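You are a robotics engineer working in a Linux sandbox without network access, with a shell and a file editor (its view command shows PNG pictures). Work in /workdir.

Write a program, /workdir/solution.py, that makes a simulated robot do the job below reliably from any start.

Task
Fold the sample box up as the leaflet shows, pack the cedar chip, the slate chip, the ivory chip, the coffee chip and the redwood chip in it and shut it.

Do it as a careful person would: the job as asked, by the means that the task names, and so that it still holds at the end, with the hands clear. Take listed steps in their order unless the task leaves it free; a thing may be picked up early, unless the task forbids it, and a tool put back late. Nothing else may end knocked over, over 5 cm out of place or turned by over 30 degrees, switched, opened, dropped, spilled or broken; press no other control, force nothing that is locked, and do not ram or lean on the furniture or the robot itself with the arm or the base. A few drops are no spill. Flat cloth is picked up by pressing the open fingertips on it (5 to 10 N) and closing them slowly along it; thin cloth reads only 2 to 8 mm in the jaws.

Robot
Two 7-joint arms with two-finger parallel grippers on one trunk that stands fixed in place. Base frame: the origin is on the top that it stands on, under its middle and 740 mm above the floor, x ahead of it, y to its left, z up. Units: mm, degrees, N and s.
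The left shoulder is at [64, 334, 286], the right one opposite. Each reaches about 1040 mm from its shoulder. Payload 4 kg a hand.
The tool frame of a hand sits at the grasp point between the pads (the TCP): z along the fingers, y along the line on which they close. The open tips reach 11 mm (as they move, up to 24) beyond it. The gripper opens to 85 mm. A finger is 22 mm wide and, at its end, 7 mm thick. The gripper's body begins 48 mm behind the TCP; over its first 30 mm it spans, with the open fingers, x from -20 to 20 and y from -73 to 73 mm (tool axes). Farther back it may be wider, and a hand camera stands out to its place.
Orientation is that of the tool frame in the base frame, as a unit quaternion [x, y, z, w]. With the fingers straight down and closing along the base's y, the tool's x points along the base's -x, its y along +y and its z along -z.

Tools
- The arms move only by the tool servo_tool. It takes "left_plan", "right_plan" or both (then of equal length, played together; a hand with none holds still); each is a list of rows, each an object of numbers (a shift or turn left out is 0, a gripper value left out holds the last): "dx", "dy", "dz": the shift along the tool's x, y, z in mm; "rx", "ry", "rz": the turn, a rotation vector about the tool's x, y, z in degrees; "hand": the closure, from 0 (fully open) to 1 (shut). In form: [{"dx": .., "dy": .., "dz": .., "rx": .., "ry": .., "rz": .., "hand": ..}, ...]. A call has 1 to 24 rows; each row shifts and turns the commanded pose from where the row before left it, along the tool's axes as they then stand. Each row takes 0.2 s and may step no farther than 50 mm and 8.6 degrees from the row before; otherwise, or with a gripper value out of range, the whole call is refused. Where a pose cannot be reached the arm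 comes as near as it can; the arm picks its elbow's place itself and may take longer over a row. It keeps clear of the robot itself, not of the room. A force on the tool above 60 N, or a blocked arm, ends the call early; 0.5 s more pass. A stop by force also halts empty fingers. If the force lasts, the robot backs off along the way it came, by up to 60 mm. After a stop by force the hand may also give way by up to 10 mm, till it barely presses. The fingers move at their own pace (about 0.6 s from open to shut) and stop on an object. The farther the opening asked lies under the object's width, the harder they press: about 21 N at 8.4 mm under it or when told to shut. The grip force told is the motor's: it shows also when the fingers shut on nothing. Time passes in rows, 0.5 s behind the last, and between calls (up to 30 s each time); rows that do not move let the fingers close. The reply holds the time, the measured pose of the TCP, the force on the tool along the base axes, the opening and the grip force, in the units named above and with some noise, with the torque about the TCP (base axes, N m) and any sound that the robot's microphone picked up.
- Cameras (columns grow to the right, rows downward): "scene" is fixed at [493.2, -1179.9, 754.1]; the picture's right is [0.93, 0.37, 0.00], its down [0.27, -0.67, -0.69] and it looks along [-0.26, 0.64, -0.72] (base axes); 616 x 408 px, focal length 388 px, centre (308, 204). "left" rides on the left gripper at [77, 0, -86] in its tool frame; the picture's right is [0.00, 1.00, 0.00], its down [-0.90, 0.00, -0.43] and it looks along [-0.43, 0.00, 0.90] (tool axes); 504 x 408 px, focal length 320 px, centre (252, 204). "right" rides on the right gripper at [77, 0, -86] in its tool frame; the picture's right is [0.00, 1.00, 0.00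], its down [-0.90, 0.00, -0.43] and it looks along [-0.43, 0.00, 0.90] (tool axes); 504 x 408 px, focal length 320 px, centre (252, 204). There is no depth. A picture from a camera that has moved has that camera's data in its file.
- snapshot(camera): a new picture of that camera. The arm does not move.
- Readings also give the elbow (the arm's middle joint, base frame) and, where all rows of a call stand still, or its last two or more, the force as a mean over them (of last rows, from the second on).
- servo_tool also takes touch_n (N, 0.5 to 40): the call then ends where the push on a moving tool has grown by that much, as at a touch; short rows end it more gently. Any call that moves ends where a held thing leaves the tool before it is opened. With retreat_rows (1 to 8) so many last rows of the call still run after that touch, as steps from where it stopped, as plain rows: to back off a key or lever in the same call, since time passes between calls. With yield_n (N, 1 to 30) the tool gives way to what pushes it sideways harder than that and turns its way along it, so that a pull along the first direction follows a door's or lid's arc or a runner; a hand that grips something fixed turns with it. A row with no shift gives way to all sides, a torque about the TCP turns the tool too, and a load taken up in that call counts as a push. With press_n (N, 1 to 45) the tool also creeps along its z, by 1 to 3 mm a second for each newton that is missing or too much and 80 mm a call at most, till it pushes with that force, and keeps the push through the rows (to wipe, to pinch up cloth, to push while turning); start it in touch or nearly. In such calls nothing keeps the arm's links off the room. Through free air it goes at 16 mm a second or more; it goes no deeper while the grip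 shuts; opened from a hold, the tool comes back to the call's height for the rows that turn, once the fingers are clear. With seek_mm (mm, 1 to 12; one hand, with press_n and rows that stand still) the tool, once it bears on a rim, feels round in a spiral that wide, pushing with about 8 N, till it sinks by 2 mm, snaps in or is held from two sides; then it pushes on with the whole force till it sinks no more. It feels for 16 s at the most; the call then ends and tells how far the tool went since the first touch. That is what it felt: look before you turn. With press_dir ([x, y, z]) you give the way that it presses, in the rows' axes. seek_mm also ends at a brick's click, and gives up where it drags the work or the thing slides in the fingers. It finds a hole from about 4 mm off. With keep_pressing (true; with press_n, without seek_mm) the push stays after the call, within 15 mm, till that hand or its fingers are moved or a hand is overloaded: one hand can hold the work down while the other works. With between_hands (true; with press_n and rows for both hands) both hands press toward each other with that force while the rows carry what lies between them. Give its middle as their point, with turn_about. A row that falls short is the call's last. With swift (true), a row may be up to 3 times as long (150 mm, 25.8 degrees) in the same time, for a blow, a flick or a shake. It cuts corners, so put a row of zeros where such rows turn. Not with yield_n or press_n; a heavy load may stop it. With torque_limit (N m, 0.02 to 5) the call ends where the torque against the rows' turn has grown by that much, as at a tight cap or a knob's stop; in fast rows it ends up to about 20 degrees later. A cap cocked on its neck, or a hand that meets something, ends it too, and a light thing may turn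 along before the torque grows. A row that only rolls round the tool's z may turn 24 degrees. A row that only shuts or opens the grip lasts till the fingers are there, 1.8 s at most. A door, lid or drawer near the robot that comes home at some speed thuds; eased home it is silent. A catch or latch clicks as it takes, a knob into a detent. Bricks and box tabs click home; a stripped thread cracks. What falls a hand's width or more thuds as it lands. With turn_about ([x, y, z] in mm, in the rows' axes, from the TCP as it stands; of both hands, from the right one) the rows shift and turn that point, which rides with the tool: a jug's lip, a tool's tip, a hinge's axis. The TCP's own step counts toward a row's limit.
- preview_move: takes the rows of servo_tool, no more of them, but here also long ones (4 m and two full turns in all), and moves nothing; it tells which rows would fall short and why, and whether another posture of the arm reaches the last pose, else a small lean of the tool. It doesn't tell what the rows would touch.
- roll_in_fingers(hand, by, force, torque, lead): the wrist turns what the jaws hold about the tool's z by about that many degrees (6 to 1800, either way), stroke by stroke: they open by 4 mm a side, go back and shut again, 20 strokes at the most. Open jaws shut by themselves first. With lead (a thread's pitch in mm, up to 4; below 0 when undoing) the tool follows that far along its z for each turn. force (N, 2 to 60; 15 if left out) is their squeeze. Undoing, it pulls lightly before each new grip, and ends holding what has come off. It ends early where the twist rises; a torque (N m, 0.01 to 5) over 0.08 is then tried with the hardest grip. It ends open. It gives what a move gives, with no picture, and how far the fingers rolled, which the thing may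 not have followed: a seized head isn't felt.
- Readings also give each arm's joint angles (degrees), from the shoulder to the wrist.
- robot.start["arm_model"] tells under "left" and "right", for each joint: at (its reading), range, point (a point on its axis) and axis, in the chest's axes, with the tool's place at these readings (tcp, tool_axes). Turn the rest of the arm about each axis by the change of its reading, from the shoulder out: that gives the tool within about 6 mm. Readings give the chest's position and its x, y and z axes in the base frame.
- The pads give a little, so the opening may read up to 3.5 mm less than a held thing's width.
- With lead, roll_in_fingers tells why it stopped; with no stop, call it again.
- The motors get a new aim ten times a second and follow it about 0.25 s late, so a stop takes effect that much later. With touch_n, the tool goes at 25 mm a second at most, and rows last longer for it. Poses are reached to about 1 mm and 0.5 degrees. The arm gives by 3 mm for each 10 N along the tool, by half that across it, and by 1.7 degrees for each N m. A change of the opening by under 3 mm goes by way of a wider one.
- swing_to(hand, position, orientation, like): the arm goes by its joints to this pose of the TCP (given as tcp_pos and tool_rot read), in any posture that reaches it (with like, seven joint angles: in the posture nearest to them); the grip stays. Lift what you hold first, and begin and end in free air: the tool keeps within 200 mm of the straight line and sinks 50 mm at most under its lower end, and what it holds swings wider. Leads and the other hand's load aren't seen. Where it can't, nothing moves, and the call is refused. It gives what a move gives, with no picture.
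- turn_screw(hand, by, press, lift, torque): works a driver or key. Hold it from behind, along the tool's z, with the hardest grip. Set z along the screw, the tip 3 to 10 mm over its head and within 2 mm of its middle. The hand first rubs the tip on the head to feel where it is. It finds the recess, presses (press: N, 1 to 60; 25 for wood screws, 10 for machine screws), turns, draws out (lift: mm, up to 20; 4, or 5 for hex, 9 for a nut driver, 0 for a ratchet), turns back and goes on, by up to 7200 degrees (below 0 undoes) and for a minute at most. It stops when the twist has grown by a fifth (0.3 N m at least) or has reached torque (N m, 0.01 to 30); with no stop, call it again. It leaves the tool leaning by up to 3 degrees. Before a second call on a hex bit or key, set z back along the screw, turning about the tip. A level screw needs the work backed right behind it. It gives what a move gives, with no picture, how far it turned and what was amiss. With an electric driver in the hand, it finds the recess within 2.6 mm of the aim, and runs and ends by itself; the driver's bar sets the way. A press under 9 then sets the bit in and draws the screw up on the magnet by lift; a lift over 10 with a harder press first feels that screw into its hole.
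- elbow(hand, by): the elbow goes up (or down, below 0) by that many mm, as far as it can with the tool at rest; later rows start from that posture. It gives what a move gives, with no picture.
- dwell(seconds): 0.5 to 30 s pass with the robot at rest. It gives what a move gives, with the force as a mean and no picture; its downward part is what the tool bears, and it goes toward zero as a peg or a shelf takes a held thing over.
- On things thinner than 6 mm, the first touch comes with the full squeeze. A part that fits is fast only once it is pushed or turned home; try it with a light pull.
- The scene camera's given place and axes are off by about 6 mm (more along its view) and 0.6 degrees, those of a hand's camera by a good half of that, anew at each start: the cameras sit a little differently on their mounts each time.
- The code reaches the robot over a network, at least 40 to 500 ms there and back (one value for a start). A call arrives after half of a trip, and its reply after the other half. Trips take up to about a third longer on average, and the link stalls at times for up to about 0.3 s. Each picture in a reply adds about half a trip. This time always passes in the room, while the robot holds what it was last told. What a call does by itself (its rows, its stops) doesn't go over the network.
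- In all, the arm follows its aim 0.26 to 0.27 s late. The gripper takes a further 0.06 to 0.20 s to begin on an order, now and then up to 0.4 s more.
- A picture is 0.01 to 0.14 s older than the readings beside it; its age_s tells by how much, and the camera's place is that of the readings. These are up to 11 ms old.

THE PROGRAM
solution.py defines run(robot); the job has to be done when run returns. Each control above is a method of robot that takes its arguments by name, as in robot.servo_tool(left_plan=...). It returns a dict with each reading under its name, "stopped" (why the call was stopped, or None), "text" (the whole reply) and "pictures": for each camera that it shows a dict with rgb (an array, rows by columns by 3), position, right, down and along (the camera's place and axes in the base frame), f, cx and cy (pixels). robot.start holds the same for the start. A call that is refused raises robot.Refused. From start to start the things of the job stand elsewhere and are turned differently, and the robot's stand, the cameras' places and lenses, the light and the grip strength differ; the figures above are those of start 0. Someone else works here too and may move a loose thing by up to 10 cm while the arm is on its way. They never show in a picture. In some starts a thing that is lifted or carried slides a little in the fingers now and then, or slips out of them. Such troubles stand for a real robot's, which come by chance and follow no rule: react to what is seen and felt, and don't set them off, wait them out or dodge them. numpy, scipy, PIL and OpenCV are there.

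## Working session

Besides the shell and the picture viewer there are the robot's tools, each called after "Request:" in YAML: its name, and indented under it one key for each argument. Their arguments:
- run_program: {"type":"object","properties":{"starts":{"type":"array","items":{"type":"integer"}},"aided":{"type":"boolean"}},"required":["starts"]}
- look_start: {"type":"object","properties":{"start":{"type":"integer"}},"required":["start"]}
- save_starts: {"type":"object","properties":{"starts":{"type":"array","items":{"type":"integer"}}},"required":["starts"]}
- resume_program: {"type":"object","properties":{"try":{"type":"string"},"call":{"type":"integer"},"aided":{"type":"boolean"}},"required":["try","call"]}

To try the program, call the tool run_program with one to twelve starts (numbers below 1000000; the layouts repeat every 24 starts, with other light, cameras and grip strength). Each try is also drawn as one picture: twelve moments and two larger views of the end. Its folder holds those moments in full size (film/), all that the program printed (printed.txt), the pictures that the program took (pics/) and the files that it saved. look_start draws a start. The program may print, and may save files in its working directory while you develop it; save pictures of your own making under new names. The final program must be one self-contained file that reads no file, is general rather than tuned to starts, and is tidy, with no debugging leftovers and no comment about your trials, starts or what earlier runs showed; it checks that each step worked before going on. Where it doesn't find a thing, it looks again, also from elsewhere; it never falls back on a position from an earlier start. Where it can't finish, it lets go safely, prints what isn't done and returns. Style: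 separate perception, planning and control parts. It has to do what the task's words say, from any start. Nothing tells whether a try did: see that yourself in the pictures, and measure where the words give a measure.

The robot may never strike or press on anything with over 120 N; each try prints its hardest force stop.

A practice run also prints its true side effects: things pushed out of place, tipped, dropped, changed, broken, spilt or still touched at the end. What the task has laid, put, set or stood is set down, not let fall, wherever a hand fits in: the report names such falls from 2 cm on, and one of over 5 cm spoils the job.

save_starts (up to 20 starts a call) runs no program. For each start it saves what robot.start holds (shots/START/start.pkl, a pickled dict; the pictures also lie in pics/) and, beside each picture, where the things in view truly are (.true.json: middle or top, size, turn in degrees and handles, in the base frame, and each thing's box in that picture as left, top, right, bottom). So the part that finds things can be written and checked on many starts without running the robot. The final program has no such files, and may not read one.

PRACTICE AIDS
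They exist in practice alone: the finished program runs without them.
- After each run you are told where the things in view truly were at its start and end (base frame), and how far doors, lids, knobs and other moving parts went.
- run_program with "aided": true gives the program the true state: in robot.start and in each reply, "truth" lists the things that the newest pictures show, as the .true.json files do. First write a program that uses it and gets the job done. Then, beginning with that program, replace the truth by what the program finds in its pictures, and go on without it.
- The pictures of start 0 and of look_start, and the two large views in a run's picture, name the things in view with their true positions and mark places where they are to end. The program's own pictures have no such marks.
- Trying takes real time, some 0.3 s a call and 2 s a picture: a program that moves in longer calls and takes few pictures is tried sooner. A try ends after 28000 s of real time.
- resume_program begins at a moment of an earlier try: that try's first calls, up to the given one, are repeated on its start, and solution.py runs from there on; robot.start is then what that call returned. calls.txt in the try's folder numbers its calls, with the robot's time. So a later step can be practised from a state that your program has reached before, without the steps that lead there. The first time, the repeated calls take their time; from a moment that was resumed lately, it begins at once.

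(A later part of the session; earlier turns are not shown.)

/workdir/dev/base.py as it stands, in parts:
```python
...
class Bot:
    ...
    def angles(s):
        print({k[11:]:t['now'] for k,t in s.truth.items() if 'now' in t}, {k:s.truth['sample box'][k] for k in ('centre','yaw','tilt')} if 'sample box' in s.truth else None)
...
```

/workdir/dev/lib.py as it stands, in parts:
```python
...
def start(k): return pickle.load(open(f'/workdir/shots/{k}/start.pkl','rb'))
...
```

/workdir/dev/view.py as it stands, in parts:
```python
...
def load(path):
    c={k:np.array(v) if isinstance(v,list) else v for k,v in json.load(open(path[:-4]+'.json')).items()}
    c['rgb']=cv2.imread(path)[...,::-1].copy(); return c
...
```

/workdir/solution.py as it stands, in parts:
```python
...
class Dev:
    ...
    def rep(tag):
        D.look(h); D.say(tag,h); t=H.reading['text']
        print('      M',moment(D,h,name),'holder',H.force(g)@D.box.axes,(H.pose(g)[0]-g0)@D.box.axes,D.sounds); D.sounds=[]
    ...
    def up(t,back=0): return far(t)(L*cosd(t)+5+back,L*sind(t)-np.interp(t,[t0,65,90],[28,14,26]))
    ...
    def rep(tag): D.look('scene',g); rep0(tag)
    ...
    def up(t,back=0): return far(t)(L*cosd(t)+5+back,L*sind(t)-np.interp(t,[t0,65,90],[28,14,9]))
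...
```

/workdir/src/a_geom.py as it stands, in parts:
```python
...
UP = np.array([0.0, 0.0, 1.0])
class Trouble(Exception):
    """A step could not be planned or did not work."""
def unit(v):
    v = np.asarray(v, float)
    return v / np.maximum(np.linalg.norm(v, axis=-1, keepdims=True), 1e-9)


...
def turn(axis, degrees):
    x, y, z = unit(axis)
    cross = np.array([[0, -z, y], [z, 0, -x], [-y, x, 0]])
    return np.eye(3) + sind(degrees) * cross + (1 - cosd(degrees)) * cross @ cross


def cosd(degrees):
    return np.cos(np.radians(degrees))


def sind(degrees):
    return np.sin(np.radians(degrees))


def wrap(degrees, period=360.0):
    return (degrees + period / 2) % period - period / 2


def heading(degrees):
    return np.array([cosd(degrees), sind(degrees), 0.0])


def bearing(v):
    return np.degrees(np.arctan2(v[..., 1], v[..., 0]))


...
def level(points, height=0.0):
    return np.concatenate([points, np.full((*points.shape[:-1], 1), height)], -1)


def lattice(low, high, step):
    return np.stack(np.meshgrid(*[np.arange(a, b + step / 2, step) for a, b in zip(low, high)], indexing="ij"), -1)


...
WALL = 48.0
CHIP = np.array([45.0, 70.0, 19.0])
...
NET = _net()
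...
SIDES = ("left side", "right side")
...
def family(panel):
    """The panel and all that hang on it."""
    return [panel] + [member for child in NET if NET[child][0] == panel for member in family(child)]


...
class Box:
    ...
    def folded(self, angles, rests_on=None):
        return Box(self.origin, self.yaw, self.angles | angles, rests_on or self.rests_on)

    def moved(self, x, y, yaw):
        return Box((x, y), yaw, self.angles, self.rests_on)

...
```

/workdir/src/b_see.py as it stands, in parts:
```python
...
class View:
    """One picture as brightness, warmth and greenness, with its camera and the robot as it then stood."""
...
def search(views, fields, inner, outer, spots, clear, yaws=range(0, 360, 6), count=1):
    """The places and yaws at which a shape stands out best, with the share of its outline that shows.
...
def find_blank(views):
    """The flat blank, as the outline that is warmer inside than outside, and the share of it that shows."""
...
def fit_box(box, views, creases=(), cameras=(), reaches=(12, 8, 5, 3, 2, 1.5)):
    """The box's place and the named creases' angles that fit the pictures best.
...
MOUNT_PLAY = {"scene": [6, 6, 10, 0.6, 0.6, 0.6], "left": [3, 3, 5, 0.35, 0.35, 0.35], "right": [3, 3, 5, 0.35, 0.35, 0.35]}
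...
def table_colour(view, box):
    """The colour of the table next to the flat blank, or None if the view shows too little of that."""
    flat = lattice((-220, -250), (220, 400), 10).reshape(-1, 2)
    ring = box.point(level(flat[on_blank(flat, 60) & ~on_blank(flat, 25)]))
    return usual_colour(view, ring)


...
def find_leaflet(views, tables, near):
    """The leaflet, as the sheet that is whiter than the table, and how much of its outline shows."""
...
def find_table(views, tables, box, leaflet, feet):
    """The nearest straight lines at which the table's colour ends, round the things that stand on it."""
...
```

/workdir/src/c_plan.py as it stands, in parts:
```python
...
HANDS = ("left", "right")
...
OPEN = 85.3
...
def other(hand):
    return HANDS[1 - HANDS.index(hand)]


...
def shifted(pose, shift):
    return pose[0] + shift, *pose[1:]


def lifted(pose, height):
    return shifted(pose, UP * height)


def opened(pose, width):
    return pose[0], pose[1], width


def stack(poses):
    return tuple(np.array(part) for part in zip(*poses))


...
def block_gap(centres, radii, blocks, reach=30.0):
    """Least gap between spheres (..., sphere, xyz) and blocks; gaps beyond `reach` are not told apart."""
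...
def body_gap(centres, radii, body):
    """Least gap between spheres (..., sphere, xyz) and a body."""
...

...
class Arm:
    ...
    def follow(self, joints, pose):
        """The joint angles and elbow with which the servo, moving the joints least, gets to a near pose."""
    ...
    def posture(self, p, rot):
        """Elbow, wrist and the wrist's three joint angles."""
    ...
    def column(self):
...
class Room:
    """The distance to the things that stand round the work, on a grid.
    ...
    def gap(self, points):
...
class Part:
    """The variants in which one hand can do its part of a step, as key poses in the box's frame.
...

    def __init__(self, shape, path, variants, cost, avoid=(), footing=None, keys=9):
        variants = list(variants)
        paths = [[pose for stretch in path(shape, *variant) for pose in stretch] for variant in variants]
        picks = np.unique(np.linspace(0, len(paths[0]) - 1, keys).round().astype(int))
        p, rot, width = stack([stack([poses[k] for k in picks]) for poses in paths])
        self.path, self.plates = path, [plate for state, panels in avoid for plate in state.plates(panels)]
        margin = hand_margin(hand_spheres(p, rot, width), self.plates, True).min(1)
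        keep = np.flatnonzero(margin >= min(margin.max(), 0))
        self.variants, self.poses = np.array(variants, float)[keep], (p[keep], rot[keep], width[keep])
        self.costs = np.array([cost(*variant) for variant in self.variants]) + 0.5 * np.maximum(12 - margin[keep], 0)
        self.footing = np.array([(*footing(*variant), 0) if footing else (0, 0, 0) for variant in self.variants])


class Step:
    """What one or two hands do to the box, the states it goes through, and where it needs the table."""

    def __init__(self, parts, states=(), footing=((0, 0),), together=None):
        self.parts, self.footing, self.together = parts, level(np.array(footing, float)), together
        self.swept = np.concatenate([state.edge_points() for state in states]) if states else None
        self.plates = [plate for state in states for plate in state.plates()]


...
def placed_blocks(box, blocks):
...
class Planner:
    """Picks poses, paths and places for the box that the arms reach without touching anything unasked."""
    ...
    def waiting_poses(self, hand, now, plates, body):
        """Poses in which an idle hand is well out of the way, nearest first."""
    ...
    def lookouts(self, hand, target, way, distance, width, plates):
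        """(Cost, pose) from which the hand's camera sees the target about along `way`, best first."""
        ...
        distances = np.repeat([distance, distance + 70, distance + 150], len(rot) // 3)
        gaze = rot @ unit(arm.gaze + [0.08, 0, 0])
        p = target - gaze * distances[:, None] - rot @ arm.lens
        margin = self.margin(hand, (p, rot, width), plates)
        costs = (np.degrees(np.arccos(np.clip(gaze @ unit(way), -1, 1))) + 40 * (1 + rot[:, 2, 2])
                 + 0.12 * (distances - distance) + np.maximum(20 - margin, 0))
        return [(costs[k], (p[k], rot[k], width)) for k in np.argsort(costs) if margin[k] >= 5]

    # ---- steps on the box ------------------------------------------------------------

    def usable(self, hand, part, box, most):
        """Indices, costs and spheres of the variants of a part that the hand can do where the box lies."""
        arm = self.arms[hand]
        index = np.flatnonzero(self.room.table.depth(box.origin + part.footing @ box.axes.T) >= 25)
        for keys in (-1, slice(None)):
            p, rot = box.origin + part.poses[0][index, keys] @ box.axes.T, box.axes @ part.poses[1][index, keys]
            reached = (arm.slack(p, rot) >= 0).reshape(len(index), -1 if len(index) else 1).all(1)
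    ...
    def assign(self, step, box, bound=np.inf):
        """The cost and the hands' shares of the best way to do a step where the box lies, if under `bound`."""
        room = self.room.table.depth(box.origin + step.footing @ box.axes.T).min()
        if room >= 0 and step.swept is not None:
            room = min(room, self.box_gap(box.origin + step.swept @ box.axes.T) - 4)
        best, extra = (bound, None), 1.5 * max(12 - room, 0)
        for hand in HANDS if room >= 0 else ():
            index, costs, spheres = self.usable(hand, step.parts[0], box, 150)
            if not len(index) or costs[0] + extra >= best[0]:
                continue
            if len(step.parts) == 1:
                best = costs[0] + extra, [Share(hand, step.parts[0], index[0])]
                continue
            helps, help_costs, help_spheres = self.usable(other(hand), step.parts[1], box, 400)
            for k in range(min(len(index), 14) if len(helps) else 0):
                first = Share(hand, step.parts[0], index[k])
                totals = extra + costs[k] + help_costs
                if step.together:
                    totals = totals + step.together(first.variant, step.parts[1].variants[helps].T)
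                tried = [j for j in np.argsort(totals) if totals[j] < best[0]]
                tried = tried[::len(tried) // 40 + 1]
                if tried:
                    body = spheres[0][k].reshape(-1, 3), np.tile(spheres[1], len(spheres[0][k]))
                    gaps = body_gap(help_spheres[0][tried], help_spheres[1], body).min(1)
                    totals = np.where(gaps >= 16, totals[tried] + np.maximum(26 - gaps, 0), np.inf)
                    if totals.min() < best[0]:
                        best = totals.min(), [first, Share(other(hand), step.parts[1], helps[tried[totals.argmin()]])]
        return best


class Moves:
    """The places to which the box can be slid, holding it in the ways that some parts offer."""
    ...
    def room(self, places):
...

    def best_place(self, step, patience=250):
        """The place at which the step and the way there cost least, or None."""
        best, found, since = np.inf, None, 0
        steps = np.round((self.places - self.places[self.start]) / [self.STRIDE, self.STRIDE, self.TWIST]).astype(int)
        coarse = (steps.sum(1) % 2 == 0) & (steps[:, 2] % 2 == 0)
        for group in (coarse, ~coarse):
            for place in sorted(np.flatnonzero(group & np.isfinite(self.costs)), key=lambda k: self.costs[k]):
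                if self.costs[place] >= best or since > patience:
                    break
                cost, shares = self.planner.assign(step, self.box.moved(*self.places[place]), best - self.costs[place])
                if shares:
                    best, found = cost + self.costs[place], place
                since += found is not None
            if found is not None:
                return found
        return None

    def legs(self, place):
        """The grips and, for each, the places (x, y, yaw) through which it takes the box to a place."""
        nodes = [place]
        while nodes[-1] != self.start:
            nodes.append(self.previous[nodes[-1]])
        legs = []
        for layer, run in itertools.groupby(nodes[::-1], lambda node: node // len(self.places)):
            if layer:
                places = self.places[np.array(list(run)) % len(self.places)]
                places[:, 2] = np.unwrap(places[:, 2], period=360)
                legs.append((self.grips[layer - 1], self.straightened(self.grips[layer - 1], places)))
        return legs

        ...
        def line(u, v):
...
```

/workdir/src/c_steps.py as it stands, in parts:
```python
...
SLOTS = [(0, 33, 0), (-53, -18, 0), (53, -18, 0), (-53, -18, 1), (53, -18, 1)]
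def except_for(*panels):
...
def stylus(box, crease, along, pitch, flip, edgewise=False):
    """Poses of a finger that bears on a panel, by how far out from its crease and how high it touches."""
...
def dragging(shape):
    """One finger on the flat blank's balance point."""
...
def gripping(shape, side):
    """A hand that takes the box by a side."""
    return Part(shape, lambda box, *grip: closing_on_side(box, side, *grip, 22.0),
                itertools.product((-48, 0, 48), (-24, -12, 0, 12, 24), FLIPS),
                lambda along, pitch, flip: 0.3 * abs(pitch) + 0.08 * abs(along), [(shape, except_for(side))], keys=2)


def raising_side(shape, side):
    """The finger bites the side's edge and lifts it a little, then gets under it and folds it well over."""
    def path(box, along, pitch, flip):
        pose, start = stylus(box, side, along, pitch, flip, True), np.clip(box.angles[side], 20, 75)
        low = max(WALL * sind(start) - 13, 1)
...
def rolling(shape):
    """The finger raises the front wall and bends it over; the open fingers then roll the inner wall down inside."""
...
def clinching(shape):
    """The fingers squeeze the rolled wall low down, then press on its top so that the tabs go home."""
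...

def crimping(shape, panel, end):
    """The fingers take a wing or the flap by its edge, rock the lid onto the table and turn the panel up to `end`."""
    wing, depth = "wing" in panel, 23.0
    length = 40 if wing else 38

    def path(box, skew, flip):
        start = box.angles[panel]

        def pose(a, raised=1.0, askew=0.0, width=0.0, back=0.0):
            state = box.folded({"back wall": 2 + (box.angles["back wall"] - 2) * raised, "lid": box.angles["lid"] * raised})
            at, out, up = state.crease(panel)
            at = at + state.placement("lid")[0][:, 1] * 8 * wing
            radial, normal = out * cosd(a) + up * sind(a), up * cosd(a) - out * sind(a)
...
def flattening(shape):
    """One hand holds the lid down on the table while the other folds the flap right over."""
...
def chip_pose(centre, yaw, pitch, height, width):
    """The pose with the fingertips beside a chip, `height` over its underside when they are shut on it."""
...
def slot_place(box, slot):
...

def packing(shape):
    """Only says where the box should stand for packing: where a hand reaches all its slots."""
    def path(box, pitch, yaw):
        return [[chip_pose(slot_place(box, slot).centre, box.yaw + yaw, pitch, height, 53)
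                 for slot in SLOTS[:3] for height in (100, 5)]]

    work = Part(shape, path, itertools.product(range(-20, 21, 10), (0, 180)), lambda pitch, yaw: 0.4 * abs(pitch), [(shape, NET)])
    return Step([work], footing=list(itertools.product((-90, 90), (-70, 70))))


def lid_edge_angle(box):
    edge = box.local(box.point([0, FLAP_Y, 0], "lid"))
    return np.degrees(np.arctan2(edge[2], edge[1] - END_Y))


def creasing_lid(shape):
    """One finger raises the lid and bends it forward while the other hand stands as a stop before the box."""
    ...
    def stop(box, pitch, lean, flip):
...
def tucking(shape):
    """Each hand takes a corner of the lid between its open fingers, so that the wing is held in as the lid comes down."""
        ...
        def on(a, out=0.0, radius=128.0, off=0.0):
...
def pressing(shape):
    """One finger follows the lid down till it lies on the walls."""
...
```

```bash
cd /workdir; cat > src/d_ctl.py <<'E'


# ======================================================================================
# Control
# ======================================================================================

class Hands:
    """Turns poses into servo rows and keeps the latest readings."""

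    def __init__(self, robot, arms):
        self.robot, self.arms, self.reading = robot, arms, robot.start
        self.aim = {hand: self.pose(hand) for hand in HANDS}
        self.clicks = 0

    def note(self, reply):
        if "left_tcp_pos" in reply:
            self.reading = reply
        self.clicks += sum(line.count("click") for line in reply["text"].splitlines() if "heard" in line)
        return reply

    def pose(self, hand):
        return (np.array(self.reading[hand + "_tcp_pos"], float),
                Rotation.from_quat(self.reading[hand + "_tool_rot"]).as_matrix(), self.width(hand))

    def force(self, hand):
        return np.array(self.reading[hand + "_force"], float)

    def width(self, hand):
        return float(np.clip(self.reading[hand + "_width"], 0, OPEN))

    def picture(self, camera):
        return self.note(self.robot.snapshot(camera=camera))["pictures"][camera]

    def dwell(self, seconds):
        self.note(self.robot.dwell(seconds=seconds))

    def waypoints(self, paths, step):
        """Equally long paths, cut into poses that are one row apart."""
        last, points = dict(self.aim), []
        for poses in zip(*paths.values()):
            spins = [Rotation.from_matrix(last[hand][1].T @ pose[1]).as_rotvec(degrees=True) for hand, pose in zip(paths, poses)]
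            count = int(max(np.ceil(max(np.linalg.norm(pose[0] - last[hand][0]) / step, np.linalg.norm(spin) / 8.0, 1))
                            for hand, pose, spin in zip(paths, poses, spins)))
            for t in np.arange(1, count) / count:
                points.append({hand: (last[hand][0] * (1 - t) + pose[0] * t,
                                      last[hand][1] @ turn(spin, np.linalg.norm(spin) * t), last[hand][2])
                               for hand, pose, spin in zip(paths, poses, spins)})
            points.append(dict(zip(paths, poses)))
            last |= points[-1]
        return points

    def rows(self, hand, points):
        rows = []
        for (p, rot, _), (q, goal, width) in itertools.pairwise([self.aim[hand]] + [point[hand] for point in points]):
            values = [*(q - p) @ rot, *Rotation.from_matrix(rot.T @ goal).as_rotvec(degrees=True), np.clip(1 - width / OPEN, 0, 1)]
            rows.append(dict(zip(("dx", "dy", "dz", "rx", "ry", "rz", "hand"), map(float, values))))
        return rows

    def rows_till_astray(self, hand, points):
        """How many rows the arm can run before its elbow strays from where the planner counts on it."""
        arm, joints = self.arms[hand], np.array(self.reading[hand + "_joint angles"])
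        for count, point in enumerate(points):
            joints, elbow = arm.follow(joints, point[hand])
            if np.linalg.norm(elbow - arm.posture(*point[hand][:2])[0]) > 80 or joints[5] < 9 or abs(joints[6]) > 173:
                return count
        return len(points)

    def move(self, paths, step=45.0, holding=False, **options):
        """Runs one or both hands through their poses; True if a touch ended the move early."""
        points = self.waypoints(paths, step)
        while points:
            count = 24
            for hand in () if options else paths:
                if self.rows_till_astray(hand, points[:3]) < len(points[:3]):
                    self.note(self.robot.elbow(hand=hand, by=300))
                count = min(count, max(self.rows_till_astray(hand, points[:24]), 3))
            batch = points[:count]
            reply = self.note(self.robot.servo_tool(**{hand + "_plan": self.rows(hand, batch) for hand in paths}, **options))
            stopped, points = reply["stopped"] or "", points[count:]
            self.aim |= batch[-1]
            if not (stopped or options or "out of reach" in reply["text"] or "short by" in reply["text"]):
                continue
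            for hand in paths:
                self.resync(hand)
            if "left the tool" in stopped and not holding:
                row = re.search(r"row (\d+)", stopped)
                points = batch[int(row.group(1)) if row else count:] + points
            elif stopped and "touch_n" in options and "touch" in stopped:
                return True
            elif stopped or not options and max(np.linalg.norm(self.aim[hand][0] - batch[-1][hand][0]) for hand in paths) > 12:
                raise Trouble(f"the move of the {' and '.join(paths)} hand ended early: {stopped or 'out of reach'}")
            if points:
                points = self.waypoints({hand: [point[hand] for point in points] for hand in paths}, 48.0)
        return False

    def go(self, hand, poses, step=45.0, **options):
        return self.move({hand: poses}, step, **options)

    def arrive(self, hand, poses, step=45.0, **options):
        """A move that ends in free air, where the reading tells the true aim."""
        self.go(hand, list(poses) + [poses[-1]] * 2, step, **options)
        self.aim[hand] = opened(self.pose(hand), poses[-1][2])

    def resync(self, hand):
        """Takes the pose that the arm is told to hold from its measured pose and its give under load."""
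        p, rot, _ = self.pose(hand)
        self.aim[hand] = p - rot @ (rot.T @ self.force(hand) * [0.15, 0.15, 0.35]), rot, self.aim[hand][2]

    def straighten(self, hand):
        """In free air, brings an arm whose wrist has flipped back to the planned posture."""
        if self.reading[hand + "_joint angles"][5] < 0:
            p, rot, width = lifted(self.aim[hand], max(300 - self.aim[hand][0][2], 0))
            self.note(self.robot.swing_to(hand=hand, position=p.tolist(), like=self.arms[hand].joints((p, rot)).tolist(),
                                          orientation=Rotation.from_matrix(rot).as_quat().tolist()))
            self.aim[hand] = opened(self.pose(hand), width)

    def press(self, hand, force, rows=8, **options):
        """Pushes straight down with a set force."""
        self.go(hand, [self.aim[hand]] * rows, press_n=float(force),
                press_dir=[float(v) for v in -self.aim[hand][1][2]], **options)

    def lift(self, hand, height=70.0):
        """Eases off what the hand presses on and rises."""
        self.resync(hand)
        self.arrive(hand, [lifted(self.aim[hand], up) for up in (6, 12, height)])
E
cat > src/e_job.py <<'E'


# ======================================================================================
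# The job
# ======================================================================================

class Moved(Trouble):
    """A thing is not where the plan had it."""


class Worker:
    """Keeps track of the box, the chips and the room, and brings the hands and the box where a step needs them."""

    def __init__(self, robot):
        self.planner = Planner(robot.start)
        self.hands = Hands(robot, self.planner.arms)
        self.mounts = {camera: np.zeros(6) for camera in MOUNT_PLAY}
        self.box = None

    # ---- looking ---------------------------------------------------------------------

    def view(self, camera, picture=None):
        picture = picture or self.hands.picture(camera)
        parts = [part for hand, arm in self.planner.arms.items()
                 for part in (self.planner.body(hand, [self.hands.pose(hand)]), arm.column())]
        return View(camera, picture, tuple(map(np.concatenate, zip(*parts))), self.mounts)

    def view_of(self, target, way, distance, hands=HANDS):
        """A hand camera's picture of the target, taken about along `way`; None if no hand gets there."""
        choices = [(cost + 0.02 * np.linalg.norm(pose[0] - self.hands.aim[hand][0]), hand, pose) for hand in hands
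                   for cost, pose in self.planner.lookouts(hand, target, way, distance, OPEN, self.plates())[:3]]
        for _, hand, pose in sorted(choices, key=lambda choice: choice[0]):
            try:
                self.travel(hand, pose)
                return self.view(hand)
            except Trouble as trouble:
                print("Looking from elsewhere:", trouble)
        return None

    def survey(self):
        """Finds the blank, the room and the chips, and how the cameras sit on their mounts."""
        views = [self.view(camera, picture) for camera, picture in self.hands.robot.start["pictures"].items()]
        views.sort(key=lambda view: view.camera != "scene")
        self.box = self.search_blank(views)
        colour = table_colour(views[0], self.box)
        leaflet, _ = find_leaflet(views[:1], [colour], self.box.origin)
        table = find_table(views[:1], [colour], self.box, leaflet, self.planner.feet)
        self.planner.room = Room(self.planner.feet, leaflet, table)

        views = []
        for hand in HANDS:
            for spot, azimuth in (((0, -40, 0), 0), ((0, 170, 0), 120), ((0, 40, 0), 240)):
                views.append(self.view_of(self.box.point(spot), 0.4 * heading(azimuth) - UP, 430, [hand]))
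        for spot in self.planner.survey_spots(self.box):
            views.append(self.view_of(spot, -UP, 470))
        views = [view for view in views if view] + [self.view("scene")]
        self.surveyed(views, leaflet)

    def surveyed(self, views, leaflet):
        self.box = fit_box(self.box, views, cameras=tuple(MOUNT_PLAY))

    def search_blank(self, views):
        box, share = find_blank(views[:1])
        if share < 0.8:
            box, share = find_blank(views)
        return box

    def locate(self, views, creases=()):
        self.box = fit_box(self.box, views, creases)

    def glance(self, *cameras, creases=()):
        self.locate([self.view(camera) for camera in cameras], creases)

    def inspect(self, *creases):
        """Takes a good look at the box, and at how far the named creases stand."""
        target, way = self.box.point([0, 20, 0]), -UP
        if creases:
            target = np.mean([middle for middle, _, _ in self.box.plates(creases)], 0)
            way = 0.4 * unit((self.box.origin - target) * [1, 1, 0]) - UP
        self.locate([view for view in (self.view_of(target, way, 340), self.view("scene")) if view], creases)

    def expect(self, angles):
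        self.box = self.box.folded(angles)

    # ---- getting there ---------------------------------------------------------------

    def plates(self):
        return self.box.plates() if self.box else []

    def travel(self, hand, goal, clearance=0.0, **options):
        """Takes a hand through free air to a pose, with the other hand out of its way."""
        self.make_way(other(hand), [goal], 10)
        self.hands.straighten(hand)

        def route():
            body = self.planner.body(other(hand), [self.hands.aim[other(hand)]])
            return self.planner.route(hand, self.hands.aim[hand], goal, self.plates(), body, clearance)

        try:
            path = route()
        except Trouble:
            self.make_way(other(hand), [self.hands.aim[hand], goal], 150)
            path = route()
        self.hands.arrive(hand, path, **options)

    def make_way(self, hand, poses, gap=40.0, plates=()):
        """Moves an idle hand off if it is near the other one's poses, or near the plates."""
        planner, now = self.planner, self.hands.aim[hand]
        body, plates = planner.body(other(hand), poses[::len(poses) // 20 + 1] + poses[-1:]), [*self.plates(), *plates]
        spheres = planner.arms[hand].spheres(*stack([now]))
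        if body_gap(*spheres, body)[0] >= gap and block_gap(*spheres, plates[len(self.plates()):])[0] >= 25:
            return
        self.hands.straighten(hand)
        standing = planner.body(other(hand), [self.hands.aim[other(hand)]])
        both = np.concatenate([body[0], standing[0]]), np.concatenate([body[1], standing[1]]) + max(gap - 50, 0)
        for goal in planner.waiting_poses(hand, self.hands.aim[hand], plates, both)[:5]:
            try:
                path = planner.route(hand, self.hands.aim[hand], goal, self.plates(), standing)
            except Trouble:
                continue
            return self.hands.arrive(hand, path)
        raise Trouble(f"the {hand} hand cannot get out of the way")

    def stand_by(self, shares, poses=(), plates=()):
        """Brings the hands to where their shares begin, and makes sure that the box is still where it was."""
        planned = self.box
        if len(shares) == 1:
            self.make_way(other(shares[0].hand), [*shares[0].poses(planned), *poses], plates=plates)
        for share in shares[::-1]:
            self.travel(share.hand, share.poses(planned)[0])
        for share in shares[1:]:
            if np.linalg.norm(self.hands.aim[share.hand][0] - share.poses(planned)[0][0]) > 10:
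                self.travel(share.hand, share.poses(planned)[0])
        self.glance("scene", shares[0].hand)
        if np.linalg.norm(self.box.origin - planned.origin) > 15 or abs(wrap(self.box.yaw - planned.yaw)) > 5:
            raise Moved("the box has moved")

    def arrange(self, steps):
        """Slides the box till one of the steps can be done, and brings the hands there; gives its key and shares."""
        for _ in range(6):
            try:
                options = {key: self.planner.assign(step, self.box) for key, step in steps.items()}
                key = min(options, key=lambda key: options[key][0])
                cost, shares = options[key]
                if cost > GOOD_ENOUGH and self.improve(steps, cost):
                    continue
                if not shares:
                    raise Trouble("there is no place on the table for this step")
                self.stand_by(shares, plates=placed_blocks(self.box, steps[key].plates))
                return key, shares
            except Moved as moved:
                print("Planning anew:", moved)
        raise Trouble("the box could not be brought into place")

    def improve(self, steps, cost):
        """Slides the box to a place where a step costs clearly less, if there is one."""
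        shape = self.box.moved(0, 0, 0)
        standing = [side for side in SIDES if self.box.angles[side] > 60]
        parts = [gripping(shape, side) for side in standing] or [dragging(shape)]
        moves = Moves(self.planner, self.box, parts, bool(standing))
        place = moves.best_place(steps.values(), cost - 5)
        for grip, places in moves.legs(place) if place is not None else ():
            self.slide(grip, places)
        return place is not None

    def slide(self, grip, places):
        hand, hands = grip.hand, self.hands
        states = [self.box.moved(*place) for place in places]
        poses = [grip.poses(state)[-1] for state in states]
        self.stand_by([grip], poses, [plate for state in states[::3] for plate in state.plates()])
        over, closing = grip.path(self.box)
        if grip.part.panel:
            self.take_side(hand, over + closing)
            hands.go(hand, poses[1:] + poses[-1:], 22, holding=True)
            self.box = states[-1]
            self.leave_side(grip, grip.part.panel)
        else:
            hands.go(hand, over + closing)
            hands.press(hand, 10, 6)
            hands.go(hand, [shifted(hands.aim[hand], place.origin - states[0].origin) for place in states[1:]], 10)
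            hands.lift(hand, 120)
            self.box = states[-1]
        self.glance("scene", hand)

    def take_side(self, hand, poses):
        self.hands.go(hand, poses + poses[-1:] * 2, 18)
        if not 1 < self.hands.width(hand) < 7:
            raise Trouble("the fingers missed the side")

    def leave_side(self, share, side):
        self.expect({side: 89})
        over, closing, *_ = share.path(self.box)
        self.hands.arrive(share.hand, closing[-1:] * 4 + closing[:1] * 3 + over, 22)

    def back_off(self):
        """Lets go of whatever the fingers hold and draws both hands clear."""
        for hand in HANDS:
            self.hands.resync(hand)
            pose = self.hands.aim[hand]
            if pose[0][2] < 200:
                pose = opened(pose, min(self.hands.width(hand) + 16, OPEN) if self.hands.width(hand) > 1 else 0.0)
                away = shifted(pose, -45 * pose[1][:, 2])
                try:
                    self.hands.arrive(hand, [pose] * 3 + [away, lifted(away, max(150 - away[0][2], 20))], 15)
                except Trouble as trouble:
                    print("While backing off:", trouble)


GOOD_ENOUGH = 22.0


class Job(Worker):
    """The leaflet's steps, the packing and the shutting, each checked and repeated if need be."""

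    def do(self):
        self.survey()
        self.crease(SIDES, raising_side, self.raise_side, 72)
        self.crease(("left front ear", "right front ear"), turning_ear, self.turn_ear, 74)
        self.crease(("front wall",), tilting, self.tilt, 18)
        self.crease(SIDES, squaring, self.square, None)
        self.crease(("inner wall",), lambda shape, _: rolling(shape), self.roll, 60)
        self.crease(("wall top",), lambda shape, _: clinching(shape), self.clinch, None)
        self.crease(("left back ear", "right back ear"), turning_ear, self.turn_ear, 74)
        self.crease(("back wall",), tilting, self.tilt, 15)
        self.crease(("left lid wing", "right lid wing", "lid flap"), crimping, self.crimp, 36)
        self.crease(("lid flap",), lambda shape, _: flattening(shape), self.flatten, 86)
        self.pack()
        self.crease(("lid",), lambda shape, _: creasing_lid(shape), self.crease_lid, 8)
        self.crease(("lid",), lambda shape, _: tucking(shape), self.tuck, 38)
        self.crease(("lid",), lambda shape, _: pressing(shape), self.press_lid, 86)

    def crease(self, panels, plan, action, least):
        """Works on the panels till each is folded by at least so much, or, without `least`, till each was worked on."""
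        waiting, failures = [panel for panel in panels if least is None or self.box.angles[panel] < least], 0
        while waiting:
            steps = {panel: plan(self.box.moved(0, 0, 0), panel) for panel in waiting}
            for part in (part for step in steps.values() for part in step.parts):
                part.costs = part.costs + 5 * failures * self.planner.rng.normal(size=len(part.costs))
            panel = waiting[0]
            try:
                panel, shares = self.arrange(steps)
                action(panel, *shares)
                if least is not None and self.box.angles[panel] < least:
                    raise Trouble(f"it stands at {self.box.angles[panel]:.0f} degrees")
                waiting.remove(panel)
            except Trouble as trouble:
                failures += 1
                if failures > 3:
                    raise Trouble(f"the {panel} is not folded: {trouble}")
                print(f"Trying the {panel} again:", trouble)
                self.back_off()
                self.inspect(panel)

    def hold(self, holder, worker, force):
        over, down = holder.path(self.box)
        self.hands.go(holder.hand, over + down, 20)
        self.hands.press(holder.hand, force, keep_pressing=True)
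        self.glance(worker.hand, holder.hand)

    def raise_side(self, side, worker, holder):
        hand, hands = worker.hand, self.hands
        self.hold(holder, worker, 24)
        over, beside, folding, away = worker.path(self.box)
        hands.arrive(hand, over)
        if self.box.angles[side] < 14:
            hands.arrive(hand, beside, 20)
            self.lift_edge(hand, side, stylus(self.box, side, *worker.variant, True))
        hands.go(hand, folding, 6)
        hands.dwell(10)
        hands.arrive(hand, away, 15)
        hands.lift(holder.hand)
        self.expect({side: 86} | dict.fromkeys(family(side)[1:], -18))
        self.inspect(*family(side))

    def lift_edge(self, hand, side, pose, push=16.0):
        """Feels for the table, pushes against the card's edge till the pads bite, and lifts it."""
        hands, outward, height = self.hands, self.box.crease(side)[1], -2.0
        for _ in range(4):
            hands.go(hand, [pose(WALL + 5, height)], 4)
            if hands.force(hand)[2] > 4:
                break
            height -= 3
        else:
            raise Trouble("the finger found no table beside the edge")
        depth = 0.4 * push
        for _ in range(7):
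            height += np.clip((hands.force(hand)[2] - 6) / 2.6, -2, 2)
            hands.go(hand, [pose(WALL - depth, height)], 4)
            missing = push - hands.force(hand) @ outward + 0.4 * max(hands.force(hand)[2], 0)
            if missing < 1:
                break
            depth += min(1.2 * missing, 6)
        height = min(height + max(hands.force(hand)[2], 0) / 2.6, 0)
        hands.go(hand, [pose(WALL * cosd(a) - depth - min(a / 8, 2), WALL * sind(a) + height) for a in (0, 15, 30, 45)], 3)
        hands.arrive(hand, [pose(WALL + 10, 24), pose(WALL + 10, 5)], 10)

    def turn_ear(self, ear, worker, holder):
        self.hold(holder, worker, 18)
        over, folding, away = worker.path(self.box)
        self.hands.go(worker.hand, over + folding, 15)
        self.hands.dwell(8)
        self.hands.arrive(worker.hand, away, 20)
        self.hands.lift(holder.hand)
        self.expect({ear: 88})
        self.inspect(ear)

    def tilt(self, wall, worker):
        over, closing, rocking = worker.path(self.box)
        self.take_side(worker.hand, over + closing)
        self.hands.go(worker.hand, rocking, 8, holding=True)
        self.hands.dwell(6)
        self.hands.go(worker.hand, rocking[::-1] + closing[-1:], 8, holding=True)
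        self.leave_side(worker, SIDES[int(worker.variant[0] > 0)])
        self.expect({wall: 27})
        self.inspect(wall)

    def square(self, side, worker):
        self.take_side(worker.hand, worker.poses(self.box))
        self.leave_side(worker, side)

    def roll(self, _, worker, holder):
        self.hold(holder, worker, 24)
        over, raising, rolling_in, away = worker.path(self.box)
        self.hands.go(worker.hand, over + raising, 9)
        for first in range(0, len(rolling_in), 3):
            self.hands.go(worker.hand, rolling_in[first:first + 3], 10)
            if self.hands.force(worker.hand)[2] > 25:
                raise Trouble("the inner wall does not go down")
        self.hands.arrive(worker.hand, away, 20)
        self.hands.lift(holder.hand)
        self.expect({"front wall": 90, "wall top": 82, "inner wall": 98})
        self.inspect("front wall", "inner wall")

    def clinch(self, _, worker):
        over, squeezing, opening, onto = worker.path(self.box)
        self.hands.go(worker.hand, over + squeezing, 15)
        self.hands.dwell(2)
        if not 5 < self.hands.width(worker.hand) < 14:
            raise Trouble("the front wall is not double")
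        self.hands.go(worker.hand, opening + onto, 15)
        self.hands.press(worker.hand, 15, 12)
        self.hands.lift(worker.hand)
        self.expect({"front wall": 90, "wall top": 85, "inner wall": 95})
        self.glance("scene", worker.hand)

    def crimp(self, panel, worker):
        over, closing, folding, away = worker.path(self.box)
        self.hands.go(worker.hand, over + closing, 12)
        if not 1 < self.hands.width(worker.hand) < 14:
            raise Trouble("the fingers missed the edge")
        self.hands.go(worker.hand, folding, 15)
        self.hands.dwell(5)
        self.hands.arrive(worker.hand, away, 15)
        self.expect({panel: 55})
        self.inspect(panel)

    def flatten(self, flap, worker, holder):
        self.box = self.box.folded({}, "back wall")
        try:
            self.hold(holder, worker, 18)
            over, folding, away = worker.path(self.box)
            self.hands.go(worker.hand, over + folding, 8)
            self.hands.dwell(10)
            self.hands.arrive(worker.hand, away, 15)
            self.hands.resync(holder.hand)
            self.hands.arrive(holder.hand, holder.poses(self.box)[::-1], 12)
        finally:
            self.box = self.box.folded({}, "base")
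        self.expect({flap: 96})
        self.inspect(flap)

    def pack(self):
        for slot in SLOTS:
            shape = self.box.moved(0, 0, 0)
            picks = {(chip, hand): self.planner.picks(hand, chip, self.plates()) for chip in self.planner.chips for hand in HANDS}
            steps = {key: packing(shape, slot, key[1], ways) for key, ways in picks.items() if ways}
            (chip, hand), (share,) = self.arrange(steps)
            pitch = share.variant[0]
            yaw = picks[chip, hand][pitch][1]
            self.travel(hand, chip_pose(chip.centre, yaw, pitch, 90, 66))
            self.planner.chips.remove(chip)
            grasp = chip_pose(chip.centre, yaw, pitch, 5, 66)
            self.hands.go(hand, [grasp] + [opened(grasp, 30)] * 4 + [lifted(opened(grasp, 30), 105)], 25, holding=True)
            over, down, away = share.path(self.box)
            self.travel(hand, opened(over[0], 30), 20, holding=True)
            self.hands.go(hand, [opened(pose, 30) for pose in down], 12, holding=True)
            self.hands.arrive(hand, down[-1:] * 3 + away, 25)

    def crease_lid(self, lid, worker, stop):
        before, there = stop.path(self.box)
        self.hands.go(stop.hand, before + there, 15)
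        over, folding, away = worker.path(self.box)
        self.hands.go(worker.hand, over + folding, 12)
        self.hands.dwell(10)
        self.hands.arrive(worker.hand, away, 15)
        self.hands.arrive(stop.hand, there[:1] + before)
        self.expect({"back wall": 52, lid: 19})
        self.inspect("back wall", lid)

    def tuck(self, lid, *shares):
        self.glance(*HANDS)
        over, rising, down, away = zip(*(share.path(self.box) for share in shares))
        for stretch, step in ((over, 20), (rising, 15), (down, 10), (away, 12)):
            self.hands.move({share.hand: poses for share, poses in zip(shares, stretch)}, step)
        self.expect({"back wall": 89, lid: 68, "left lid wing": 87, "right lid wing": 87})
        self.inspect("back wall", lid)

    def press_lid(self, lid, worker):
        over, down, away = worker.path(self.box)
        self.hands.go(worker.hand, over + down, 9)
        self.hands.dwell(15)
        self.hands.arrive(worker.hand, away, 15)
        self.expect({"back wall": 90, lid: 90})
        self.inspect(lid)
E
python - <<'E'
s=open('/workdir/src/c_plan.py').read()
s=s.replace("def __init__(self, shape, path, variants, cost, avoid=(), footing=None, keys=9):\n        variants = list(variants)","def __init__(self, shape, path, variants, cost, avoid=(), footing=None, keys=9, panel=None):\n        variants, self.panel = list(variants), panel")
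s=s.replace("def __init__(self, parts, states=(), footing=((0, 0),), together=None):\n        self.parts, self.footing, self.together = parts, level(np.array(footing, float)), together","def __init__(self, parts, states=(), footing=((0, 0),), together=None, hands=HANDS):\n        self.parts, self.footing, self.together, self.hands = parts, level(np.array(footing, float)), together, hands")
s=s.replace("for hand in HANDS if room >= 0 else ():","for hand in step.hands if room >= 0 else ():")
i=s.index("    def best_place("); j=s.index("    def legs(")
s=s[:i]+'''    def best_place(self, steps, bound, patience=200):
        """The place at which one of the steps and the way there cost least, if that is under `bound`."""
        found, since = None, 0
        strides = np.round((self.places - self.places[self.start]) / [self.STRIDE, self.STRIDE, self.TWIST]).astype(int)
        coarse = (strides.sum(1) % 2 == 0) & (strides[:, 2] % 2 == 0)
        for group in (coarse, ~coarse):
            for place in sorted(np.flatnonzero(group & np.isfinite(self.costs) & (self.costs > 0)), key=self.costs.__getitem__):
                if self.costs[place] >= bound or since > patience:
                    break
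                for step in steps:
                    cost, shares = self.planner.assign(step, self.box.moved(*self.places[place]), bound - self.costs[place])
                    if shares:
                        bound, found = cost + self.costs[place], place
                since += found is not None
            if np.isfinite(bound):
                break
        return found

'''+s[j:]
s=s.replace('''    # ---- steps on the box ---''','''    def survey_spots(self, box):
        """Points spread over the table round the blank, in the order of a short tour."""
        table = self.room.table
        spots = lattice((-960, -960), (960, 960), 40).reshape(-1, 2) @ turn(UP, table.yaw)[:2, :2].T + box.origin[:2]
        spots = level(spots[(table.depth(spots) > 110) & (np.linalg.norm(spots - box.origin[:2], axis=1) < 700)])
        spots, tour = spots[self.room.gap(spots + UP * 200) > 35], [box.point([0, 200, 0]), box.origin]
        while len(spots := spots[np.linalg.norm(spots[:, None] - np.array(tour), axis=-1).min(1) > 235]):
            tour.append(spots[np.argmin(np.linalg.norm(spots - tour[-1], axis=1))])
        return tour[2:]

    def picks(self, hand, chip, plates):
        """For each pitch of the hand at which it can pick up the chip, the least cost and the yaw for it."""
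        chips, ways = self.chips, {}
        variants = list(itertools.product(range(-40, 41, 5), (chip.yaw, chip.yaw + 180)))
        self.chips = [neighbour for neighbour in chips if neighbour is not chip]
        margins = np.min([self.margin(hand, stack([chip_pose(chip.centre, yaw, pitch, height, 66) for pitch, yaw in variants]),
                                      plates, touching=True) for height in (5, 90)], axis=0)
        self.chips = chips
        for (pitch, yaw), margin in zip(variants, margins):
            if margin >= 0:
                ways[pitch] = min(ways.get(pitch, (np.inf, 0)), (0.3 * abs(pitch) + max(12 - margin, 0), yaw))
        return ways

    # ---- steps on the box ---''')
open('/workdir/src/c_plan.py','w').write(s)
s=open('/workdir/src/c_steps.py').read()
s=s.replace("[(shape, except_for(side))], keys=2)\n","""[(shape, except_for(side))],
                keys=2, panel=side)


def squaring(shape, side):
    return Step([gripping(shape, side)])
""")
s=s.replace('def crimping(shape, panel, end):','def crimping(shape, panel):').replace('turn the panel up to `end`."""','turn the panel over."""').replace('    length = 40 if wing else 38\n','    length, end = (40, 106) if wing else (38, 112)\n')
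i=s.index("def packing("); j=s.index("def lid_edge_angle")
s=s[:i]+'''def packing(shape, slot, hand, picks):
    """The hand sets a chip down in a slot, pitched as it was when it picked the chip up."""
    def path(box, pitch, yaw):
        over, near, down = (chip_pose(slot_place(box, slot).centre, box.yaw + yaw, pitch, height, 53)
                            for height in (110 - CHIP[2] * slot[2], 20, 5.5))
        return [over], [near, down], [over]

    work = Part(shape, path, itertools.product(picks, (0, 180)), lambda pitch, yaw: picks[pitch][0], [(shape, NET)])
    return Step([work], footing=list(itertools.product((-85, 85), (-60, 60))), hands=[hand])


'''+s[j:]
open('/workdir/src/c_steps.py','w').write(s)
E
cat > dev/survey.py <<'E'

import pickle
def pack_view(v): return (v.camera,{k:(cv2.imencode('.png',x)[1] if k=='rgb' else x) for k,x in v.picture.items()},v.body)
class Rec(Job):
    def __init__(s,robot):
        super().__init__(robot); s.T={}; note=s.hands.note
        def n2(rep):
            for t in rep.get('truth',[]) or []: s.T[t['name']]=t
            if rep.get('stopped'): print('STOP',rep['stopped'])
            return note(rep)
        s.hands.note=n2; n2(robot.start)
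    def view(s,camera,picture=None):
        picture=picture or s.hands.picture(camera); v=super().view(camera,picture); v.picture=picture; return v
    def surveyed(s,views,leaflet):
        pickle.dump(dict(views=[pack_view(v) for v in views],T=s.T,box=(s.box.origin,s.box.yaw),leaflet=(leaflet.origin,bearing(leaflet.axes[:,0]))),open('survey.pkl','wb'))
        super().surveyed(views,leaflet); t=s.T['sample box']
        print(len(views),s.box.origin-t['centre'],wrap(s.box.yaw-t['yaw']),s.mounts)
def run(robot):
    np.set_printoptions(precision=1,suppress=True,linewidth=200)
    Rec(robot).survey()
E
cat > mk.sh <<'E'
#!/bin/bash
cd /workdir; cat src/a_geom.py src/b_see.py src/c_plan.py src/c_steps.py src/d_ctl.py src/e_job.py $(for f in "$@"; do echo dev/$f.py; done) > solution.py; python -c "import ast;ast.parse(open('solution.py').read())"
E
rm src/x_dev.py; ./mk.sh survey; df -h /workdir | tail -1
```

```text
/dev/vda        252G  2.1G   80G   3% /
```

Request:
run_program:
  starts: [2,4]
  aided: true

```text
start 2: the program ran to its end; ended at 123 s after 58 calls; force stops 0; side effects: none; picture: runs/077_start2/film.png
truly, at the start (base frame, mm): sample box middle [285.0, -547.0, 2.0], turned -179.0 degrees; cedar chip middle [235.0, -258.0, 10.0], turned -21.0 degrees; sample box inside top [285.0, -548.0, 3.0], turned -179.0 degrees; slate chip middle [335.0, -249.0, 10.0], turned -178.0 degrees; ivory chip middle [273.0, -144.0, 10.0], turned 155.0 degrees; coffee chip middle [152.0, -151.0, 10.0], turned -4.0 degrees; redwood chip middle [144.0, -254.0, 10.0], turned -98.0 degrees; sample box left side middle [420.0, -544.0, 2.0], turned to 0.0 degrees (shut 90.0, open 0.0); sample box left back ear middle [422.0, -654.0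, 2.0], turned to 0.0 degrees (shut 90.0, open 0.0); sample box left front ear middle [418.0, -431.0, 2.0], turned to -0.0 degrees (shut 90.0, open 0.0); sample box left lid wing middle [415.0, -763.0, 2.0], turned to 0.0 degrees (shut 90.0, open 0.0); sample box back wall middle [287.0, -657.0, 2.0], turned to -0.0 degrees (shut 90.0, open 0.0); sample box front wall middle [282.0, -436.0, 2.0], turned to -0.0 degrees (shut 90.0, open 0.0); sample box lid middle [289.0, -763.0, 2.0], turned to 0.0 degrees (shut 90.0, open 0.0); sample box wall top middle [282.0, -408.0, 2.0], turned to -0.0 degrees (shut 90.0, open 0.0); sample box inner wall middle [281.0, -382.0, 2.0], turned to -0.0 degrees (shut 90.0, open 0.0)
truly, at the end (base frame, mm): sample box middle [285.0, -547.0, 2.0], turned -179.0 degrees; cedar chip middle [235.0, -258.0, 10.0], turned -21.0 degrees; sample box inside top [285.0, -548.0, 3.0], turned -179.0 degrees; slate chip middle [335.0, -249.0, 10.0], turned -178.0 degrees; ivory chip middle [273.0, -144.0, 10.0], turned 155.0 degrees; coffee chip middle [152.0, -151.0, 10.0], turned -4.0 degrees; redwood chip middle [144.0, -254.0, 10.0], turned -98.0 degrees; green t-shirt middle [242.0, 54.0, 41.0], its own corners (two of the hem, then the upper outer ends) [[378.0, 10.0, 2.0], [242.0, 35.0, 1.0], [328.0, 131.0, 3.0], [312.0, -25.0, 1.0]], the middle of its top edge [102.0, 63.0, 9.0], 13% lying open; sample box inner wall middle [281.0, -382.0, 2.0], turned to -0.0 degrees (shut 90.0, open 0.0); sample box wall top middle [282.0, -408.0, 2.0], turned to -0.0 degrees (shut 90.0, open 0.0); sample box right front ear middle [147.0, -437.0, 2.0], turned to -0.0 degrees (shut 90.0, open 0.0); sample box front wall middle [282.0, -436.0, 2.0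], turned to -0.0 degrees (shut 90.0, open 0.0); sample box left front ear middle [418.0, -431.0, 2.0], turned to -0.0 degrees (shut 90.0, open 0.0); sample box right side middle [149.0, -549.0, 2.0], turned to 0.0 degrees (shut 90.0, open 0.0)
truly, parts that move: sample box left side turns from 90 (shut) to 0 (open) degrees: 0 at the start, 0 to 0 on the way, 0 at the end; sample box left back ear turns from 90 (shut) to 0 (open) degrees: 0 at the start, 0 to 0 on the way, 0 at the end; sample box left front ear turns from 90 (shut) to 0 (open) degrees: -0 at the start, -0 to -0 on the way, -0 at the end; sample box left lid wing turns from 90 (shut) to 0 (open) degrees: 0 at the start, 0 to 0 on the way, 0 at the end; sample box back wall turns from 90 (shut) to 0 (open) degrees: -0 at the start, -0 to -0 on the way, -0 at the end; sample box front wall turns from 90 (shut) to 0 (open) degrees: -0 at the start, -0 to -0 on the way, -0 at the end; sample box lid turns from 90 (shut) to 0 (open) degrees: 0 at the start, 0 to 0 on the way, 0 at the end; sample box wall top turns from 90 (shut) to 0 (open) degrees: -0 at the start, -0 to -0 on the way, -0 at the end
12 [-0.3  0.5 -2. ] 0.2170089699957316 {'scene': array([ 4.8, -3.4, -9.9, -0.1, -0.3, -0.2]), 'left': array([ 2.5, -1.5,  0.4,  0.3,  0.1, -0.1]), 'right': array([ 2.5,  0.4,  7.3, -0.1,  0.1,  0.2])}

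start 4: the program ran to its end; ended at 68 s after 28 calls; force stops 0; side effects: none; picture: runs/077_start4/film.png
truly, at the start (base frame, mm): sample box middle [141.0, 637.0, 2.0], turned 155.0 degrees; cedar chip middle [166.0, 257.0, 10.0], turned -173.0 degrees; sample box inside top [140.0, 636.0, 3.0], turned 155.0 degrees; slate chip middle [284.0, 257.0, 10.0], turned -13.0 degrees; ivory chip middle [44.0, 221.0, 10.0], turned -70.0 degrees; coffee chip middle [376.0, 313.0, 10.0], turned -179.0 degrees; redwood chip middle [287.0, 351.0, 10.0], turned -73.0 degrees; leaflet middle [480.0, 654.0, 133.0], turned -81.0 degrees; sample box left side middle [264.0, 580.0, 2.0], turned to 0.0 degrees (shut 90.0, open 0.0); green t-shirt middle [158.0, 46.0, 41.0], its own corners (two of the hem, then the upper outer ends) [[21.0, 90.0, 2.0], [158.0, 65.0, 1.0], [72.0, -31.0, 3.0], [88.0, 125.0, 1.0]], the middle of its top edge [298.0, 37.0, 9.0], 13% lying open; sample box left front ear middle [311.0, 682.0, 2.0], turned to -0.0 degrees (shut 90.0, open 0.0); sample box left back ear middle [217.0, 480.0, 2.0], turned to 0.0 degrees (shut 90.0, open 0.0); sample box left lid wing middle [162.0, 385.0, 2.0], turned to 0.0 degrees (shut 90.0, open 0.0); sample box front wall middle [187.0, 738.0, 2.0], turned to -0.0 degrees (shut 90.0, open 0.0)
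truly, at the end (base frame, mm): sample box middle [141.0, 637.0, 2.0], turned 155.0 degrees; cedar chip middle [166.0, 257.0, 10.0], turned -173.0 degrees; sample box inside top [140.0, 636.0, 3.0], turned 155.0 degrees; slate chip middle [284.0, 257.0, 10.0], turned -13.0 degrees; ivory chip middle [44.0, 221.0, 10.0], turned -70.0 degrees; coffee chip middle [376.0, 313.0, 10.0], turned -179.0 degrees; redwood chip middle [287.0, 351.0, 10.0], turned -73.0 degrees; green t-shirt middle [158.0, 46.0, 41.0], its own corners (two of the hem, then the upper outer ends) [[21.0, 90.0, 2.0], [158.0, 65.0, 1.0], [72.0, -31.0, 3.0], [88.0, 125.0, 1.0]], the middle of its top edge [298.0, 37.0, 9.0], 13% lying open; leaflet middle [480.0, 654.0, 133.0], turned -81.0 degrees; sample box left back ear middle [217.0, 480.0, 2.0], turned to 0.0 degrees (shut 90.0, open 0.0); sample box left lid wing middle [162.0, 385.0, 2.0], turned to 0.0 degrees (shut 90.0, open 0.0); sample box left side middle [264.0, 580.0, 2.0], turned to 0.0 degrees (shut 90.0, open 0.0); sample box lid flap middle [7.0, 349.0, 2.0], turned to 0.0 degrees (shut 90.0, open 0.0)
truly, parts that move: sample box left side turns from 90 (shut) to 0 (open) degrees: 0 at the start, 0 to 0 on the way, 0 at the end; sample box left front ear turns from 90 (shut) to 0 (open) degrees: -0 at the start, -0 to -0 on the way, -0 at the end; sample box left back ear turns from 90 (shut) to 0 (open) degrees: 0 at the start, 0 to 0 on the way, 0 at the end; sample box left lid wing turns from 90 (shut) to 0 (open) degrees: 0 at the start, 0 to 0 on the way, 0 at the end; sample box front wall turns from 90 (shut) to 0 (open) degrees: -0 at the start, -0 to -0 on the way, -0 at the end; sample box right side turns from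 90 (shut) to 0 (open) degrees: 0 at the start, 0 to 0 on the way, 0 at the end; sample box back wall turns from 90 (shut) to 0 (open) degrees: -0 at the start, -0 to -0 on the way, -0 at the end; sample box right back ear turns from 90 (shut) to 0 (open) degrees: 0 at the start, 0 to 0 on the way, 0 at the end
13 [ 0.   0.7 -2. ] 0.03400349973395578 {'scene': array([ 5. ,  3.5, -5.3, -0.5, -0.1,  0.3]), 'left': array([ 2.3,  0.1, -0.1,  0.3,  0.2, -0.5]), 'right': array([ 1.7,  2. , -1.2, -0.3, -0. ,  0. ])}
```

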